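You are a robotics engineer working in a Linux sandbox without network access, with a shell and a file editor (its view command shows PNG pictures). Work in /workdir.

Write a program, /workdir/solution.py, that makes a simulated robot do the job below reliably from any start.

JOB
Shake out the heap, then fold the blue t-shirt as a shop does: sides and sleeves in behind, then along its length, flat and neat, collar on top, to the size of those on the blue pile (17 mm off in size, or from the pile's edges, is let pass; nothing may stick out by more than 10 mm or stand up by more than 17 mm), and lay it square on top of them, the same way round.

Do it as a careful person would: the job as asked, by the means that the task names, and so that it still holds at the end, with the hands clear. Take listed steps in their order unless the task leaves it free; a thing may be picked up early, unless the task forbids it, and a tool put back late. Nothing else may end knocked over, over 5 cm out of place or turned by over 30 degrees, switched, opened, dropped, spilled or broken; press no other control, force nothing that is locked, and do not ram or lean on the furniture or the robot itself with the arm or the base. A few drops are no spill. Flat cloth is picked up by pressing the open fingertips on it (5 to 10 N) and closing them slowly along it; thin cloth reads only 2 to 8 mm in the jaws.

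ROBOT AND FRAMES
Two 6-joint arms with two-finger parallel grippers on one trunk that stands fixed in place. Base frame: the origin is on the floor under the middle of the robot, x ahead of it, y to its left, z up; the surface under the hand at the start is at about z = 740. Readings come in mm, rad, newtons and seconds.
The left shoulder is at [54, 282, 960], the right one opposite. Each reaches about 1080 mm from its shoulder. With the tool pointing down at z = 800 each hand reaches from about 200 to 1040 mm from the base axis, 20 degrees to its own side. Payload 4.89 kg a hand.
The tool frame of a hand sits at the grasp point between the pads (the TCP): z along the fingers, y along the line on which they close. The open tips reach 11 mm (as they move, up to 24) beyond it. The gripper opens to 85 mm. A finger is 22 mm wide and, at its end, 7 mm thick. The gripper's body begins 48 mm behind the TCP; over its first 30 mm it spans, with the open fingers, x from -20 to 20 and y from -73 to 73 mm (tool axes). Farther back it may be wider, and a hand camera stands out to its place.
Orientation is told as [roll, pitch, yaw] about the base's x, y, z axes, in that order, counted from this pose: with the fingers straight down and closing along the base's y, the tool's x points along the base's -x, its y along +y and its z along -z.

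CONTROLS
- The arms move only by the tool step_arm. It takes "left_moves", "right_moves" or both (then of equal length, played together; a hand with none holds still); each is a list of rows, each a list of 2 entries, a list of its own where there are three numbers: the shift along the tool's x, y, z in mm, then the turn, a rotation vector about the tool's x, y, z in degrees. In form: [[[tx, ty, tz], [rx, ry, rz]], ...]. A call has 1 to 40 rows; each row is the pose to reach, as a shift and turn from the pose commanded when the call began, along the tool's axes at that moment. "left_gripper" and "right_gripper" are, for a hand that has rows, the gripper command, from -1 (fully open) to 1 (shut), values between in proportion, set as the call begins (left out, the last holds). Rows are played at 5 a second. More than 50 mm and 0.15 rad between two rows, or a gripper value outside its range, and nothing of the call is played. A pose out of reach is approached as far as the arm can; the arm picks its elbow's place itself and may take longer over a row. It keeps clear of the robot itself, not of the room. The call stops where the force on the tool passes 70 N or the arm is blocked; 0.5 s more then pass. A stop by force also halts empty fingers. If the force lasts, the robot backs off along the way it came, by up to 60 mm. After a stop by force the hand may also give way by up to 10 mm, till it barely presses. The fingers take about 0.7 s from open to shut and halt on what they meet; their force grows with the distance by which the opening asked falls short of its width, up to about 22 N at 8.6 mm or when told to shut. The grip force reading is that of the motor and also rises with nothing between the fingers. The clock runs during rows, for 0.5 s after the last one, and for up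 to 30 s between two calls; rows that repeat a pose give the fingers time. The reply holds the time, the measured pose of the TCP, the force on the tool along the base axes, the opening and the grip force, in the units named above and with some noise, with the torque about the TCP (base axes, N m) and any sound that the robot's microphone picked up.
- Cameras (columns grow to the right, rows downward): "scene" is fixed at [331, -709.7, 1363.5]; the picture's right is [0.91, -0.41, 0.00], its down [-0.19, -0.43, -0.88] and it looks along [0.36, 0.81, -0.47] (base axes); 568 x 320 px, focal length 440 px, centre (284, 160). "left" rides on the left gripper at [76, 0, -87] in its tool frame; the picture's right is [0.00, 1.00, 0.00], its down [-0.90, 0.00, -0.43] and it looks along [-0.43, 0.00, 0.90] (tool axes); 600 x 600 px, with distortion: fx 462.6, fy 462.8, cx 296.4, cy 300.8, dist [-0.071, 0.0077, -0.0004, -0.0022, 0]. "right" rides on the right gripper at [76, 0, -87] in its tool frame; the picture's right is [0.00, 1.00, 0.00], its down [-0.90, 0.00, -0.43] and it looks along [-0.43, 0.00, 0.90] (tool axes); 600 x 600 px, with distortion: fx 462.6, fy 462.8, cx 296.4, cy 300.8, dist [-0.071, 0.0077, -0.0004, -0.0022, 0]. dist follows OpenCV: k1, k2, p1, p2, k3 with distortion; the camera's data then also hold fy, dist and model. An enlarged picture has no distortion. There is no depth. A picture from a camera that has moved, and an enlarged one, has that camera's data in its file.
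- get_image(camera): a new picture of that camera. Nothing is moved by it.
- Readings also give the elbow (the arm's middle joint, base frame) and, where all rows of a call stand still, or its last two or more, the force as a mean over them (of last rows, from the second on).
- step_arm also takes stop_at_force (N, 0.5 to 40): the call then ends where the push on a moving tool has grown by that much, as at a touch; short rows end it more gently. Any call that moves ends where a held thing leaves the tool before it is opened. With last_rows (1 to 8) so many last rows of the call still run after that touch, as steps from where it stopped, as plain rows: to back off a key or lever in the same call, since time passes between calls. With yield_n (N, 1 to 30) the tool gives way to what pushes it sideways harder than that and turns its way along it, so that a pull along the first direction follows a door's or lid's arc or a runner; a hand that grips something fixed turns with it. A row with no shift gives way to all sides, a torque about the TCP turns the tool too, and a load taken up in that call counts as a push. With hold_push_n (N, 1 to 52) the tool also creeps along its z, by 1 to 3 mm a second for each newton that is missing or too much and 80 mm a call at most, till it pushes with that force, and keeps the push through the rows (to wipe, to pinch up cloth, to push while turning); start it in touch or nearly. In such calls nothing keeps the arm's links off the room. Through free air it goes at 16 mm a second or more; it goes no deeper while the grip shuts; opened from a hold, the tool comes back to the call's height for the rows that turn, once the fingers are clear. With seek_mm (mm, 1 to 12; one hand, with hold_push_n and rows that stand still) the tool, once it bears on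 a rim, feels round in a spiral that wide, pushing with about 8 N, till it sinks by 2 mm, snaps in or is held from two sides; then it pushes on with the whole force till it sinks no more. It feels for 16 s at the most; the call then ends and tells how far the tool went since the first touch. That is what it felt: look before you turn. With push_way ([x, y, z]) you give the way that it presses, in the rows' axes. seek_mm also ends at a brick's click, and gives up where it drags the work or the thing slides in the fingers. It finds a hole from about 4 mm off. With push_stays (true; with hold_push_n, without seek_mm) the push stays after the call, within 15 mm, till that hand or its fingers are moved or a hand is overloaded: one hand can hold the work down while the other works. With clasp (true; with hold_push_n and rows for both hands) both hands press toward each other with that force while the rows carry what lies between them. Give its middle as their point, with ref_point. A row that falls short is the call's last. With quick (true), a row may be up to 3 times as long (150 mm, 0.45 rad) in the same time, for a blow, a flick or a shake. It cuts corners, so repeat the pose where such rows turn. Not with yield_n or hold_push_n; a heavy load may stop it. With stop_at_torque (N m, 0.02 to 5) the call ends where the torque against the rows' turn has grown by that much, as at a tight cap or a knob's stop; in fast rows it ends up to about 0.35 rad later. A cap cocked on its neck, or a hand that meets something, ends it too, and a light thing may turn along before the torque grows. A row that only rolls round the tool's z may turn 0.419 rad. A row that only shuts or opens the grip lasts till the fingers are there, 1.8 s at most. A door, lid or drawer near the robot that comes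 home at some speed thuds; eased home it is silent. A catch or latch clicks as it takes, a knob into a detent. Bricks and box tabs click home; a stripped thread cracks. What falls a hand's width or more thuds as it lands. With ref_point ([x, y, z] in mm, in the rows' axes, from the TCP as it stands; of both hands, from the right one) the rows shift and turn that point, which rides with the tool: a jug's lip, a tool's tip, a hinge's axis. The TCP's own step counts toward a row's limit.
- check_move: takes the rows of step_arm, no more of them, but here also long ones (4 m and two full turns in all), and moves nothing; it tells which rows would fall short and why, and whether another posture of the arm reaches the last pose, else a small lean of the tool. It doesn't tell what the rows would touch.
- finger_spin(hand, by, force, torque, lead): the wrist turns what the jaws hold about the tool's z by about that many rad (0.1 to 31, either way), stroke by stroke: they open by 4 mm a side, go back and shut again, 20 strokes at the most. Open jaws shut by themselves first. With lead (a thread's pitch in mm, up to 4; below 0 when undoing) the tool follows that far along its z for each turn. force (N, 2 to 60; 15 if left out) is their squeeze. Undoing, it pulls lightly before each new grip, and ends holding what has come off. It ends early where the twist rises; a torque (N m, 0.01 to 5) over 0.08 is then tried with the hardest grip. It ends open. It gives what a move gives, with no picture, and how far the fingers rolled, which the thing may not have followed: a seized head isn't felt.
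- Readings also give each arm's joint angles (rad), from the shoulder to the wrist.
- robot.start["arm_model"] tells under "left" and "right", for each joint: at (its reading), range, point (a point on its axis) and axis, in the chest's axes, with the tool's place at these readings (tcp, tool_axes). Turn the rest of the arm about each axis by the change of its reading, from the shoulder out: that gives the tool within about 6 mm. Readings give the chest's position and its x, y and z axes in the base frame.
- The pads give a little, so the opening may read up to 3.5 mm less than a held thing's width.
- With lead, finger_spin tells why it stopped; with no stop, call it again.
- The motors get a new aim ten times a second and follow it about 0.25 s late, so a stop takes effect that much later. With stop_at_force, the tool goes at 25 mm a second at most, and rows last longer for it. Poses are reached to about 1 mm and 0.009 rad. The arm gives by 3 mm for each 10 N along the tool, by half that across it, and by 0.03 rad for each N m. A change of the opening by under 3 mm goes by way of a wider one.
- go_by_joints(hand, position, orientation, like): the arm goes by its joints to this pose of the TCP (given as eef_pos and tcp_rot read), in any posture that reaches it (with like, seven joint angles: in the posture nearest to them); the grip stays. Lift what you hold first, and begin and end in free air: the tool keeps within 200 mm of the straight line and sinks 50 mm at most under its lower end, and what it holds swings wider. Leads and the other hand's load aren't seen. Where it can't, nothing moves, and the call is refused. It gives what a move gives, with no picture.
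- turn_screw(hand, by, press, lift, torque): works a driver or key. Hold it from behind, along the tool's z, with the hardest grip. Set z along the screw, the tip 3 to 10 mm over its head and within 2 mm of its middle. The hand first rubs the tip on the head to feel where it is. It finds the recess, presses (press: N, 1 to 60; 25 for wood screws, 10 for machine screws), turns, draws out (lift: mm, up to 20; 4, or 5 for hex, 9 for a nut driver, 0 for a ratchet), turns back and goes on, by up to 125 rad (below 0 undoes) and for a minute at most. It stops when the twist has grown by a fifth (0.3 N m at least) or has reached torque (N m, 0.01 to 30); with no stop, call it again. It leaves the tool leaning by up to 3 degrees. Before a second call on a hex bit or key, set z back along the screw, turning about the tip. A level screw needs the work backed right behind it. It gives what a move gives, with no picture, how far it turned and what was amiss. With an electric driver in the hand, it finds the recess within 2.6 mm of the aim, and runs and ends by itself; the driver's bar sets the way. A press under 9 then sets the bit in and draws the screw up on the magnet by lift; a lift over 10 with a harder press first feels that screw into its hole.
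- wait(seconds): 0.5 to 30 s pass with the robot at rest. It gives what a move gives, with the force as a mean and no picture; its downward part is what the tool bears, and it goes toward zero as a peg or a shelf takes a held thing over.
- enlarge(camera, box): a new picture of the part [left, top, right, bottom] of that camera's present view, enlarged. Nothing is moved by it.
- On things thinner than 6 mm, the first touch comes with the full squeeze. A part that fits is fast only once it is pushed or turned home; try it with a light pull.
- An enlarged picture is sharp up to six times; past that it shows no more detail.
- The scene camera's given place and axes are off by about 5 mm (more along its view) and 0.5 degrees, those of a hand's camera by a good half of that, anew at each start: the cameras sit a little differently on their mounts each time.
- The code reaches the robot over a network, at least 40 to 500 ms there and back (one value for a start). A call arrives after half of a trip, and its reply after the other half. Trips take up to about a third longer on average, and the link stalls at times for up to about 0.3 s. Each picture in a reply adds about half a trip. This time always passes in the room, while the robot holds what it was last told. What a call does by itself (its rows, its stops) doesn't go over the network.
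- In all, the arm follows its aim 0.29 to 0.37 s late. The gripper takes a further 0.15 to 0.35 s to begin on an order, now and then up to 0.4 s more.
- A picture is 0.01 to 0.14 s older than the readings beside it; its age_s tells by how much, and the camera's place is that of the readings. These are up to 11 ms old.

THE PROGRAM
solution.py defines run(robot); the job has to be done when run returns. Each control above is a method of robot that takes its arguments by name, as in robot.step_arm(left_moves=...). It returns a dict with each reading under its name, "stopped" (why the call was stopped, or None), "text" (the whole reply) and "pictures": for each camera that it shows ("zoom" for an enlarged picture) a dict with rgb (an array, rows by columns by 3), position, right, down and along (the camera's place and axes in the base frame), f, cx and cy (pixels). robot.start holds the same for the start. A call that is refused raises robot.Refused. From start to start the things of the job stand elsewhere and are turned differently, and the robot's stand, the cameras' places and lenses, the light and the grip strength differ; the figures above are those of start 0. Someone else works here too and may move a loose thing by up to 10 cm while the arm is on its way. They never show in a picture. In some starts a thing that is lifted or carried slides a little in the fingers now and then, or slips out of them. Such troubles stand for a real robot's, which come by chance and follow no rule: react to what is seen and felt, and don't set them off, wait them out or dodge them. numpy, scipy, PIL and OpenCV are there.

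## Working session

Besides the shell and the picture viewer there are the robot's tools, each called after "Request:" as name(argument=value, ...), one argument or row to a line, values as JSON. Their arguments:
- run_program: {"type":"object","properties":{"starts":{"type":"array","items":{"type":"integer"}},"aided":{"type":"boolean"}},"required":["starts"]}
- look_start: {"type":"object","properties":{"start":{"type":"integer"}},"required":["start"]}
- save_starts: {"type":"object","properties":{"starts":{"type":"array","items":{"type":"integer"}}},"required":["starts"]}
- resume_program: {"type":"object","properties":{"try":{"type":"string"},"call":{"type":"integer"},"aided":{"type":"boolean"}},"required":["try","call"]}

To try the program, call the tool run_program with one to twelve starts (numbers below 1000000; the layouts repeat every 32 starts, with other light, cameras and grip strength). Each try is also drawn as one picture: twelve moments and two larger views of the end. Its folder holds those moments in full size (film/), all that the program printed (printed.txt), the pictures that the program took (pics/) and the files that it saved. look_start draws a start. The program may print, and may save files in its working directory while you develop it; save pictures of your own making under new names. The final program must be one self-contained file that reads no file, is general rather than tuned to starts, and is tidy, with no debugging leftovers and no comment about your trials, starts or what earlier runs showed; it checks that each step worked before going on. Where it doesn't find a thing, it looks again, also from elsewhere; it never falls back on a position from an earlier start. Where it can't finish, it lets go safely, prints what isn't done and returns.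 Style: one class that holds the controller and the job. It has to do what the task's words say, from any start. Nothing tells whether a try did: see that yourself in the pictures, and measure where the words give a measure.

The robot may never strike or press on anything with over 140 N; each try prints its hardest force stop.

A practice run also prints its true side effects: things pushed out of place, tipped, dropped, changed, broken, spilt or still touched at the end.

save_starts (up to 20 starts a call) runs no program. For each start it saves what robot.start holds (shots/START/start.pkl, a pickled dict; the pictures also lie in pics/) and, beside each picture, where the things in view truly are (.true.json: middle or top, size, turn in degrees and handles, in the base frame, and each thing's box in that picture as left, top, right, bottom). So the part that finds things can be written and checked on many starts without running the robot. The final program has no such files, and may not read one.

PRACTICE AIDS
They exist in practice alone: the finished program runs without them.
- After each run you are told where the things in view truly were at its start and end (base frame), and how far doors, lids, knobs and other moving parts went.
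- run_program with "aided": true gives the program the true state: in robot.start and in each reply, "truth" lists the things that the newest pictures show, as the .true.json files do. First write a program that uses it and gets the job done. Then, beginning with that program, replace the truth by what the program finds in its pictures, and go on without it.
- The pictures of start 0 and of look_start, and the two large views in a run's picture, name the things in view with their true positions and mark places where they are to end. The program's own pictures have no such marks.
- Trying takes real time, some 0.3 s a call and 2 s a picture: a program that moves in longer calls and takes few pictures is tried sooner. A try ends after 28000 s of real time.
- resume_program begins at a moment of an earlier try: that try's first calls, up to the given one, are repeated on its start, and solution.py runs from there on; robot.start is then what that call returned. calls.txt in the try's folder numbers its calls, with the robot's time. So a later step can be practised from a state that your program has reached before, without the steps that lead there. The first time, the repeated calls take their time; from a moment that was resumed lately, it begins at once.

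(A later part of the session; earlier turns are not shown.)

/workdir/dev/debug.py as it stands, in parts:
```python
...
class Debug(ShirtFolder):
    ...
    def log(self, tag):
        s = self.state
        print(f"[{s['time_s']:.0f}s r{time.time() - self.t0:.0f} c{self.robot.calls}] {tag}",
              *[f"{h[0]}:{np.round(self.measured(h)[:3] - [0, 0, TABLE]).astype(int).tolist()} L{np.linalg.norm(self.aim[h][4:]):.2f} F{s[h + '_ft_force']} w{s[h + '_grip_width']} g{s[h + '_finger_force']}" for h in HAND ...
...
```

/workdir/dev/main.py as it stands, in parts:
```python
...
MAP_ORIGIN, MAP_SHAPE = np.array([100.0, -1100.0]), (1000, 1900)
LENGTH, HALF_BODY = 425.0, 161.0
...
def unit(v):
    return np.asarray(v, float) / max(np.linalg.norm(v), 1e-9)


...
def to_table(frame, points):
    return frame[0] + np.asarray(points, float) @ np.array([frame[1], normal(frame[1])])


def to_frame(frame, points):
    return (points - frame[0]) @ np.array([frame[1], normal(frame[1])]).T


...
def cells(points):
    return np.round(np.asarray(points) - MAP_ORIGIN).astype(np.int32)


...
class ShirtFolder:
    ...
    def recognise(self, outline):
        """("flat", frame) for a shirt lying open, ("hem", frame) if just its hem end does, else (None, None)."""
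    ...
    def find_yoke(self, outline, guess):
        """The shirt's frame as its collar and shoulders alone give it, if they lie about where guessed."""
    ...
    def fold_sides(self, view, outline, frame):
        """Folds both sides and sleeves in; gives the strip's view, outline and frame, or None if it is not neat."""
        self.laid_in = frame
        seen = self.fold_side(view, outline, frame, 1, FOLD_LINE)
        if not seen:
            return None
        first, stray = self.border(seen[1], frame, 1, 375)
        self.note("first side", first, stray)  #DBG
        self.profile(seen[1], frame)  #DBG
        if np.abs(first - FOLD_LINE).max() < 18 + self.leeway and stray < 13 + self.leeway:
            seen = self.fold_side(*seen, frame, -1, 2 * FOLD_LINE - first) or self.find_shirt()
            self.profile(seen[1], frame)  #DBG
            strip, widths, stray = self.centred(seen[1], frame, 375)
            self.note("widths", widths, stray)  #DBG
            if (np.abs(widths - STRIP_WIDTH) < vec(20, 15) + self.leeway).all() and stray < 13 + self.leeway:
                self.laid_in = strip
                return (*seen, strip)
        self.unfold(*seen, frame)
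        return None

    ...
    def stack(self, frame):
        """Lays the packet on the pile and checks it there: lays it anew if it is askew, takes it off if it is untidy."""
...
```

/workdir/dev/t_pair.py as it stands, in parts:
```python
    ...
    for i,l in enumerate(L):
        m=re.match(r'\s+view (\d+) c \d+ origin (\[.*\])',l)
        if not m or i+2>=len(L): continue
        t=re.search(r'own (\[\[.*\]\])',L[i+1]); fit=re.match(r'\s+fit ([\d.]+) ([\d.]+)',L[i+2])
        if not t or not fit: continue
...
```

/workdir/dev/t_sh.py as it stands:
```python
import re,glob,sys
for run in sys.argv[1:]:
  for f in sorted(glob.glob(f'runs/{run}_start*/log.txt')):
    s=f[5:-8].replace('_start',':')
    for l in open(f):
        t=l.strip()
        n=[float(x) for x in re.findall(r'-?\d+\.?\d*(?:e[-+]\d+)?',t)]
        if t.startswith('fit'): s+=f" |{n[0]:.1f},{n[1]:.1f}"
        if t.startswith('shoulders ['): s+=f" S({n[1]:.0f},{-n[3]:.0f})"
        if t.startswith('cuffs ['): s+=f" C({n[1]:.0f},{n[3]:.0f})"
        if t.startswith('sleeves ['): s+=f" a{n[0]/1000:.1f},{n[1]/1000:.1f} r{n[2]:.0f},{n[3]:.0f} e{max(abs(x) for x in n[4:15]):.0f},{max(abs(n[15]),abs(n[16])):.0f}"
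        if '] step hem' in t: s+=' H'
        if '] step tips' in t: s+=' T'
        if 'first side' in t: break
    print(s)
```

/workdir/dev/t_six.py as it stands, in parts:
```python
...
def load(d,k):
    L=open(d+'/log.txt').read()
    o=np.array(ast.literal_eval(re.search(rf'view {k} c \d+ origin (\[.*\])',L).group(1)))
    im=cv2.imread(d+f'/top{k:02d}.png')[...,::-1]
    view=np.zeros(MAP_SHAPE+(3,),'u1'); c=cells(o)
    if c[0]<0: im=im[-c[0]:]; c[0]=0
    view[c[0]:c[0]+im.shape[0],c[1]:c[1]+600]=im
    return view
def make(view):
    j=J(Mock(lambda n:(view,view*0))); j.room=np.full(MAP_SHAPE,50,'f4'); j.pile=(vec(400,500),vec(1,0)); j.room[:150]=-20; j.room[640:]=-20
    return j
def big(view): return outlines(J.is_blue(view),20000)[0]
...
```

View /workdir/view/m.png

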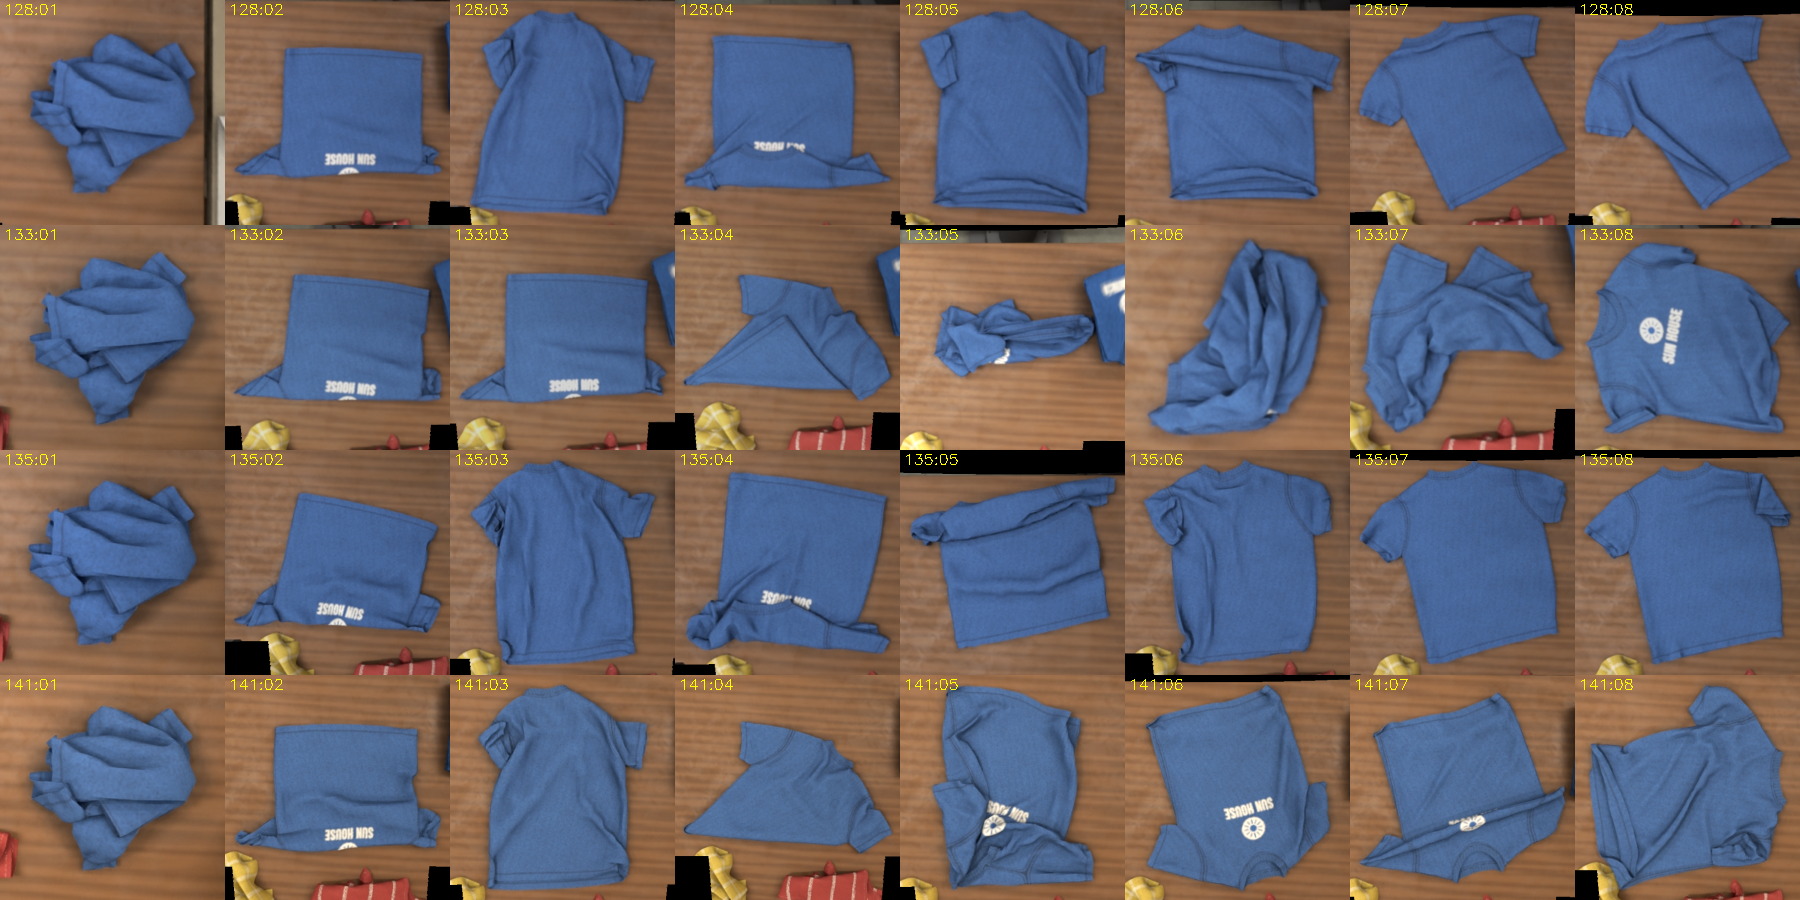

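```bash
cd /workdir; python3 dev/t_sh.py 026 | cut -c1-230; cat > dev/t_skew.py <<'E'
import re,glob,ast,sys,numpy as np
rows=[]
for run in sys.argv[1:]:
  for f in sorted(glob.glob(f'runs/{run}_start*/log.txt')):
    L=open(f).read().split('\n'); last=None; stage=0
    for l in L:
        m=re.match(r'\s+truth top ([\d.]+) .* own (\[.*\]\]) neck (\[.*\])',l)
        if m: last=np.vstack([np.array(ast.literal_eval(m.group(2)),float)[:,:2],np.array(ast.literal_eval(m.group(3)))[:2]])
        t=l.strip(); h=re.search(r'l:(\[[^\]]*\]) L([\d.]+).* r:(\[[^\]]*\]) L([\d.]+)',l)
        if h: lr=np.array([ast.literal_eval(h.group(1)),ast.literal_eval(h.group(3))],float); ln=(float(h.group(2)),float(h.group(4)))
        if t.startswith('packet'): P=last; stage=1
        if stage==1 and '] pinched' in t: A=lr; la=ln; w=re.findall(r' w([\d.]+) ',t)
        if stage==1 and '] on pile' in t: B=lr; lb=ln; stage=2
        if stage==2 and 'RESULT print' in t: turn=float(t.split()[-1])
        if stage==2 and 'RESULT misfit' in t:
            def v(X,H):
                a=H[0,:2]-H[1,:2]; a/=np.linalg.norm(a); return (X-H[:,:2].mean(0))@a
            p,q=v(P,A),v(last,B); stage=0
            ang=lambda H:np.degrees(np.arctan2(H[1,0]-H[0,0],H[0,1]-H[1,1]))
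            r=[p[4],p[2:4].mean(),p[:2].mean(),q[4],q[2:4].mean(),q[:2].mean(),turn,ang(A),ang(B)]; rows.append(r)
            print(f[5:-8].replace('_start',':').ljust(8),'table n c h %4.0f %4.0f %4.0f | pile %4.0f %4.0f %4.0f turn %5.1f | ang %3.0f %3.0f'%tuple(r),'lean',la,lb,'w',w,'z',B[:,2].astype(int))
print(np.mean(rows,0).round(1)); print(np.corrcoef(np.array(rows).T).round(2)[3:7])
E
python3 dev/t_skew.py 024 025 026
```

```text
026:128 |0.0,0.0 T |0.3,1.0 H |0.5,0.7 T |0.2,0.9 H |0.5,1.0 C(178,201) |0.3,0.8 S(145,145) |0.8,1.0 a6.3,6.3 r240,246 e6,9
026:129 |0.0,0.0 T |0.3,1.0 H |0.9,1.0 C(220,199) |0.6,1.0 S(145,145) |1.0,1.0 a5.0,7.3 r217,252 e2,2
026:130 |0.0,0.0 T |0.4,1.0 H |0.8,1.0 C(226,227) |0.9,1.0 S(135,145) |0.9,1.0 a7.1,6.1 r253,241 e4,3
026:131 |0.0,0.0 T |0.3,1.0 H |0.7,1.0 C(224,223) |0.6,1.0 S(145,145) |1.0,1.0 a7.5,7.0 r255,247 e2,3
026:132 |0.0,0.0 T |0.3,1.0 H |0.6,0.8 C(176,204) |1.0,1.0 S(145,145) |1.0,1.0 a7.5,6.5 r254,244 e4,3
026:133 |0.0,0.0 T |0.3,1.0 T |0.3,1.0 T |0.2,0.6 |0.1,0.7 T |0.1,0.6 H |0.1,0.6 T |0.4,0.6 T |0.4,0.7 H |0.6,0.6 T |0.1,0.9 H
026:134 |0.0,0.0 T |0.3,1.0 H |0.5,1.0 C(210,226) |1.0,1.0 S(145,145) |1.0,1.0 a7.2,6.3 r251,244 e5,6
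026:135 |0.0,0.0 T |0.3,1.0 H |0.5,0.7 T |0.3,1.0 S(145,145) |0.3,1.0 H |0.6,0.6 S(145,145) |0.8,0.9 a7.2,6.6 r248,234 e7,19 S(145,145) |0.8,0.9 a7.0,3.4 r249,211 e8,20 C(211,249) |0.4,0.9 S(145,145) |0.8,0.9 a6.4,5.3 r248,235 e11
026:137 |0.0,0.0 T |0.4,1.0 H |1.0,1.0 C(197,209) |0.4,1.0 S(145,145) |1.0,1.0 a7.6,6.7 r255,246 e1,2
026:138 |0.0,0.0 T |0.3,1.0 H |0.7,1.0 C(199,210) |0.4,1.0 S(145,145) |0.8,1.0 a7.5,4.5 r252,233 e4,3
026:141 |0.0,0.0 T |0.4,1.0 H |0.5,0.7 T |0.4,0.7 H |0.3,0.7 S(135,145) |0.7,0.8 C(201,229) |0.4,0.9 S(105,62) H |0.4,0.6 T |0.3,0.7 H |0.5,0.8 T
026:142 |0.0,0.0 T |0.3,1.0 H |1.0,1.0 C(206,196) |0.4,1.0 S(145,145) |0.9,1.0 a5.9,4.6 r245,229 e5,12
024:11   table n c h    1    1   28 | pile   -0   -4   18 turn   1.2 | ang  22   8 lean (0.15, 0.15) (0.15, 0.15) w ['6.2', '6.1'] z [58 59]
024:12   table n c h   11   10   12 | pile   10    7   -2 turn   1.4 | ang  13  -1 lean (0.15, 0.15) (0.15, 0.15) w ['6.5', '5.7'] z [57 59]
024:40   table n c h   14    5    3 | pile    9   12   10 turn  -0.3 | ang  14  -8 lean (0.16, 0.15) (0.15, 0.15) w ['5.1', '6.5'] z [59 59]
024:69   table n c h   -9    6  -22 | pile   -6    0    5 turn   1.0 | ang  22  20 lean (0.15, 0.15) (0.13, 0.15) w ['6.0', '6.1'] z [59 57]
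024:70   table n c h   -4   -3   -9 | pile  -23   -5   -9 turn  -5.2 | ang  15   2 lean (0.15, 0.15) (0.15, 0.15) w ['5.8', '6.9'] z [57 58]
024:77   table n c h   11   14   24 | pile   -7    7   15 turn  -0.1 | ang  28  -0 lean (0.15, 0.15) (0.15, 0.15) w ['7.0', '7.7'] z [57 57]
024:79   table n c h    6   11    8 | pile   -8    7   -1 turn  -1.6 | ang  22   1 lean (0.15, 0.15) (0.15, 0.15) w ['6.9', '6.9'] z [58 58]
025:100  table n c h   -2    0  -14 | pile   -5    0   -8 turn  -3.2 | ang  10  -2 lean (0.15, 0.15) (0.15, 0.15) w ['6.9', '7.0'] z [59 60]
025:101  table n c h    3   -6   -3 | pile    7   -3   11 turn  -0.5 | ang  22  18 lean (0.15, 0.16) (0.13, 0.15) w ['6.8', '6.8'] z [59 56]
025:102  table n c h   -0   10  -14 | pile   -4    6    8 turn  -0.3 | ang  16   0 lean (0.15, 0.15) (0.15, 0.15) w ['6.1', '5.6'] z [60 57]
025:103  table n c h    2   -1   27 | pile  -13   -2   33 turn  -2.7 | ang  17  10 lean (0.15, 0.15) (0.15, 0.15) w ['4.7', '7.3'] z [58 57]
025:105  table n c h   20    9  -12 | pile   17   10   -7 turn   3.3 | ang  25  11 lean (0.15, 0.15) (0.21, 0.15) w ['7.5', '8.0'] z [61 58]
025:106  table n c h  -16   10  -22 | pile  -25    7   -1 turn  -3.5 | ang  16   4 lean (0.15, 0.15) (0.15, 0.15) w ['5.5', '7.1'] z [59 56]
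025:110  table n c h    1    4    3 | pile   -8    2    1 turn  -2.4 | ang   8 -14 lean (0.15, 0.15) (0.15, 0.15) w ['4.8', '7.5'] z [58 58]
025:111  table n c h   -8   17    8 | pile  -25   14    9 turn  -4.2 | ang  33   2 lean (0.15, 0.15) (0.15, 0.15) w ['4.4', '5.9'] z [58 60]
025:96   table n c h    1    5   10 | pile   -4   15   35 turn  -0.9 | ang  18   7 lean (0.15, 0.15) (0.15, 0.15) w ['6.4', '7.2'] z [59 57]
025:97   table n c h   23   12  -15 | pile   15   16   10 turn   1.9 | ang  23  -5 lean (0.15, 0.15) (0.15, 0.15) w ['7.1', '7.2'] z [60 58]
025:98   table n c h  -11   -6  -10 | pile  -10    8   10 turn   1.8 | ang  14  -9 lean (0.15, 0.15) (0.15, 0.15) w ['6.9', '6.4'] z [61 59]
026:128  table n c h  -31    9   -6 | pile  -31    7    1 turn  -3.9 | ang  25   7 lean (0.15, 0.16) (0.15, 0.15) w ['5.6', '6.4'] z [58 57]
026:129  table n c h  -14    1  -13 | pile  -17    1   -4 turn  -2.9 | ang  17  -5 lean (0.15, 0.15) (0.15, 0.15) w ['6.1', '6.0'] z [56 59]
026:130  table n c h    1    2   -4 | pile   -8    6    8 turn  -3.4 | ang  21  -9 lean (0.21, 0.15) (0.15, 0.15) w ['6.8', '7.2'] z [59 59]
026:131  table n c h   15   10    2 | pile    8    5   -2 turn   0.2 | ang  17  -2 lean (0.15, 0.15) (0.15, 0.15) w ['6.1', '6.1'] z [59 60]
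026:132  table n c h  -39   17   -8 | pile  -37   14   -1 turn  -3.6 | ang  10  -3 lean (0.16, 0.15) (0.15, 0.15) w ['6.3', '7.4'] z [60 60]
026:134  table n c h  -18    4    7 | pile  -23    5    5 turn  -4.8 | ang  20   0 lean (0.15, 0.15) (0.15, 0.15) w ['4.7', '6.3'] z [58 58]
026:137  table n c h    9   15    2 | pile   -8    4   -2 turn  -4.4 | ang  26   6 lean (0.15, 0.15) (0.18, 0.15) w ['5.0', '7.2'] z [58 59]
026:137  table n c h   10   39   14 | pile   -2   32   -1 turn  -1.4 | ang  23   6 lean (0.14, 0.15) (0.17, 0.15) w ['6.6', '6.5'] z [57 57]
026:142  table n c h    7   10   -9 | pile   15   10   16 turn  -0.2 | ang  15 -14 lean (0.15, 0.15) (0.15, 0.15) w ['6.0', '7.3'] z [59 56]
026:142  table n c h   15    6    7 | pile    1   -0   -0 turn  -3.0 | ang   8 -14 lean (0.16, 0.15) (0.15, 0.15) w ['6.5', '6.1'] z [59 56]
[-0.1  7.5 -0.2 -6.5  6.4  5.6 -1.5 18.5  0.6]
[[ 0.87 -0.01  0.06  1.    0.09  0.13  0.75 -0.03 -0.08]
 [ 0.1   0.79  0.02  0.09  1.    0.03  0.17  0.23 -0.11]
 [ 0.1  -0.2   0.47  0.13  0.03  1.    0.21  0.15  0.14]
 [ 0.52 -0.01 -0.01  0.75  0.17  0.21  1.    0.08  0.12]]
```

```bash
cd /workdir; cat > dev/t_first.py <<'E'
import sys; sys.path.insert(0,'dev')
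from t_six import *
ims=[]
for s in sys.argv[2:]:
    d=f'runs/{sys.argv[1]}_start{s}'; L=open(d+'/log.txt').read().split('\n'); ev=[]
    for i,l in enumerate(L):
        m=re.match(r'\s+view (\d+)',l)
        if m: last=int(m.group(1)); tr=L[i+1]
        if l.strip().startswith('sleeves ['): flat=last; T=tr; ev=[]
        if re.search(r'\] (slid|pinched|over)',l): ev.append(l)
        if 'first side' in l: half=last; fs=l.strip(); prof=L[i+1].strip(); n=len(ev)
        if l.strip().startswith('widths'): break
    v=load(d,flat); j=make(v); j.note=lambda *a:None; ol=big(v); st,fr=j.recognise(ol); y=j.find_yoke(ol,fr); fr=(fr[0],unit(to_table(y or fr,(LENGTH,0))-fr[0]))
    own=np.array(ast.literal_eval(re.search(r'own (\[\[.*\]\])',T).group(1)))[:,:2]; neck=np.array(ast.literal_eval(T.split('neck ')[1]))[:2]
    print(s,fs,'true',to_frame(fr,np.vstack([own,neck])).round().astype(int).tolist()); print('    ',re.sub(r'[. ]+',' ',prof)[:60],end=' ')
    for l in ev[:n]:
        for p in re.findall(r'[lr]:(\[[^\]]*\])',l):
            p=np.array(ast.literal_eval(p))
            if p[2]<60: print(l.split('] ')[1][:2]+str(to_frame(fr,p[:2]).round().astype(int).tolist()).replace(' ',''),end=' ')
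    print()
    row=[]
    for k in (half-1,half,last):
        im=load(d,k)[...,::-1].copy()
        for vv in (95,0,-95): cv2.polylines(im,[cells(to_table(fr,[(0,vv),(430,vv)]))[:,::-1].copy()],0,(0,255,255),1)
        u,w=np.meshgrid(np.arange(450,-20,-1.),np.arange(270,-130,-1.),indexing='ij'); P=to_table(fr,np.stack([u,w],-1))-MAP_ORIGIN
        im=cv2.remap(im,P[...,1].astype('f4'),P[...,0].astype('f4'),cv2.INTER_LINEAR); im=np.uint8(np.clip(im*(150/np.median(im[100:400,250:330,0])),0,255))
        im=cv2.resize(im,None,fx=.68,fy=.68,interpolation=cv2.INTER_AREA); cv2.putText(im,f'{s}:{k}',(3,14),0,0.5,(0,255,255),1); row.append(im)
    ims.append(np.vstack(row))
cv2.imwrite('view/m.png',np.hstack(ims))
E
python3 dev/t_first.py 026 128 132 134 138 130 131 142
```

```text
128 first side [78.05 79.44] 1.62 true [[4, -159], [6, 157], [322, 236], [320, -242], [409, 10]]
     profile [77 80 80 78 78 79 80 80 79 79 ] [-156 -156 -159 -16 sl[15,141] pi[15,141] pi[15,141] ov[22,23] sl[270,196] pi[270,196] ov[303,-32] 
132 first side [73.29 85.69] 0.92 true [[6, -161], [-7, 161], [319, 251], [332, -228], [419, 19]]
     profile [73 76 77 78 79 80 82 84 85 86 ] [-164 -162 -161 -16 sl[11,140] pi[12,139] pi[12,139] ov[15,21] sl[263,210] pi[263,209] ov[305,-43] 
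134 first side [74.37 88.98] 5.35 true [[4, -161], [4, 154], [331, 247], [334, -235], [417, 14]]
     profile [70 77 80 81 83 85 86 87 87 85 ] [-165 -158 -160 -15 sl[14,137] pi[14,137] pi[13,136] ov[20,23] sl[270,203] pi[270,202] ov[306,-37] 
138 first side [77.74 91.59] 6.22 true [[3, -161], [9, 157], [319, 236], [313, -221], [406, 3]]
     profile [72 77 82 87 87 90 89 89 87 88 ] [-165 -163 -164 -16 sl[14,143] pi[14,143] pi[14,142] ov[22,20] sl[275,202] pi[274,201] pi[274,201] ov[305,-35] 
130 first side [88.97 97.38] 5.86 true [[2, -169], [6, 147], [329, 240], [324, -236], [412, -1]]
     profile [84 88 92 95 96 97 96 96 95 92 ] [-163 -160 -160 -15 sl[12,139] pi[12,139] ov[20,22] sl[281,207] pi[282,206] pi[282,206] ov[306,-37] 
131 first side [84.35 97.92] 5.82 true [[6, -161], [12, 150], [324, 238], [324, -234], [414, 3]]
     profile [79 86 89 92 92 94 95 95 96 93 ] [-164 -163 -164 -16 sl[18,144] pi[18,144] ov[19,19] sl[278,204] pi[278,204] ov[304,-43] 
142 first side [85.96 90.45] 5.88 true [[9, -160], [4, 157], [312, 225], [300, -213], [409, -2]]
     profile [81 85 89 90 91 91 91 90 89 86 ] [-158 -155 -161 -16 sl[16,142] pi[15,141] ov[20,21] sl[280,202] pi[279,201] ov[306,-32] 
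```

View /workdir/view/m.png

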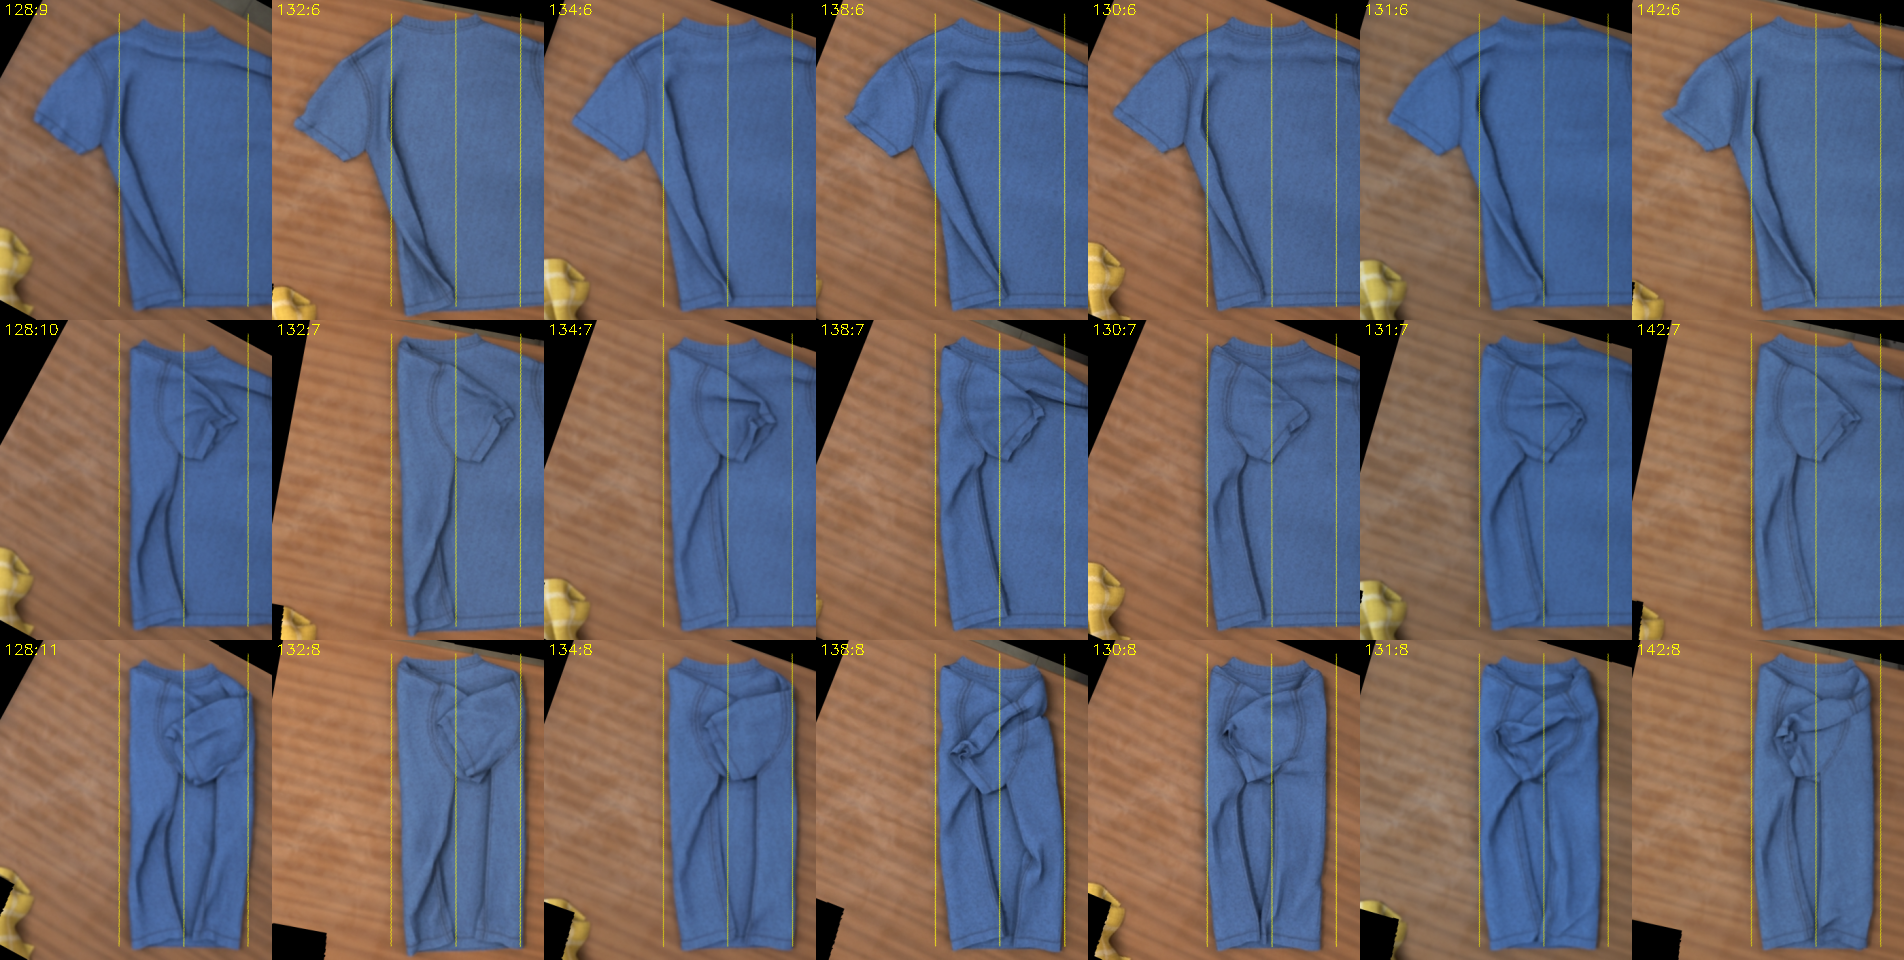

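```bash
cd /workdir; for s in 142 134 128 137 129; do ls runs/026_start$s/pics | tail -5 | tr '\n' ' '; echo; done; python3 - <<'E'
import cv2,glob,numpy as np
rows=[]
for s in (142,134,129,137,128):
    fs=sorted(f for f in glob.glob(f'/workdir/runs/026_start{s}/pics/*.png') if 'scene' not in f)
    im=cv2.imread(fs[-1]); im=im[60:400]; im=np.uint8(np.clip(im*(150/np.percentile(im[...,0],85)),0,255)); cv2.putText(im,str(s),(3,14),0,0.5,(0,255,255),1); rows.append(im)
rows.append(rows[0]*0)
cv2.imwrite('/workdir/view/m.png',np.vstack([np.hstack(rows[:3]),np.hstack(rows[3:])]))
E
```

```text
343_left.png 345_left.json 345_left.png 347_scene.json 347_scene.png 
182_left.png 184_left.json 184_left.png 186_scene.json 186_scene.png 
240_right.png 242_right.json 242_right.png 244_scene.json 244_scene.png 
355_left.png 357_left.json 357_left.png 359_scene.json 359_scene.png 
183_right.png 186_right.json 186_right.png 188_scene.json 188_scene.png 
```

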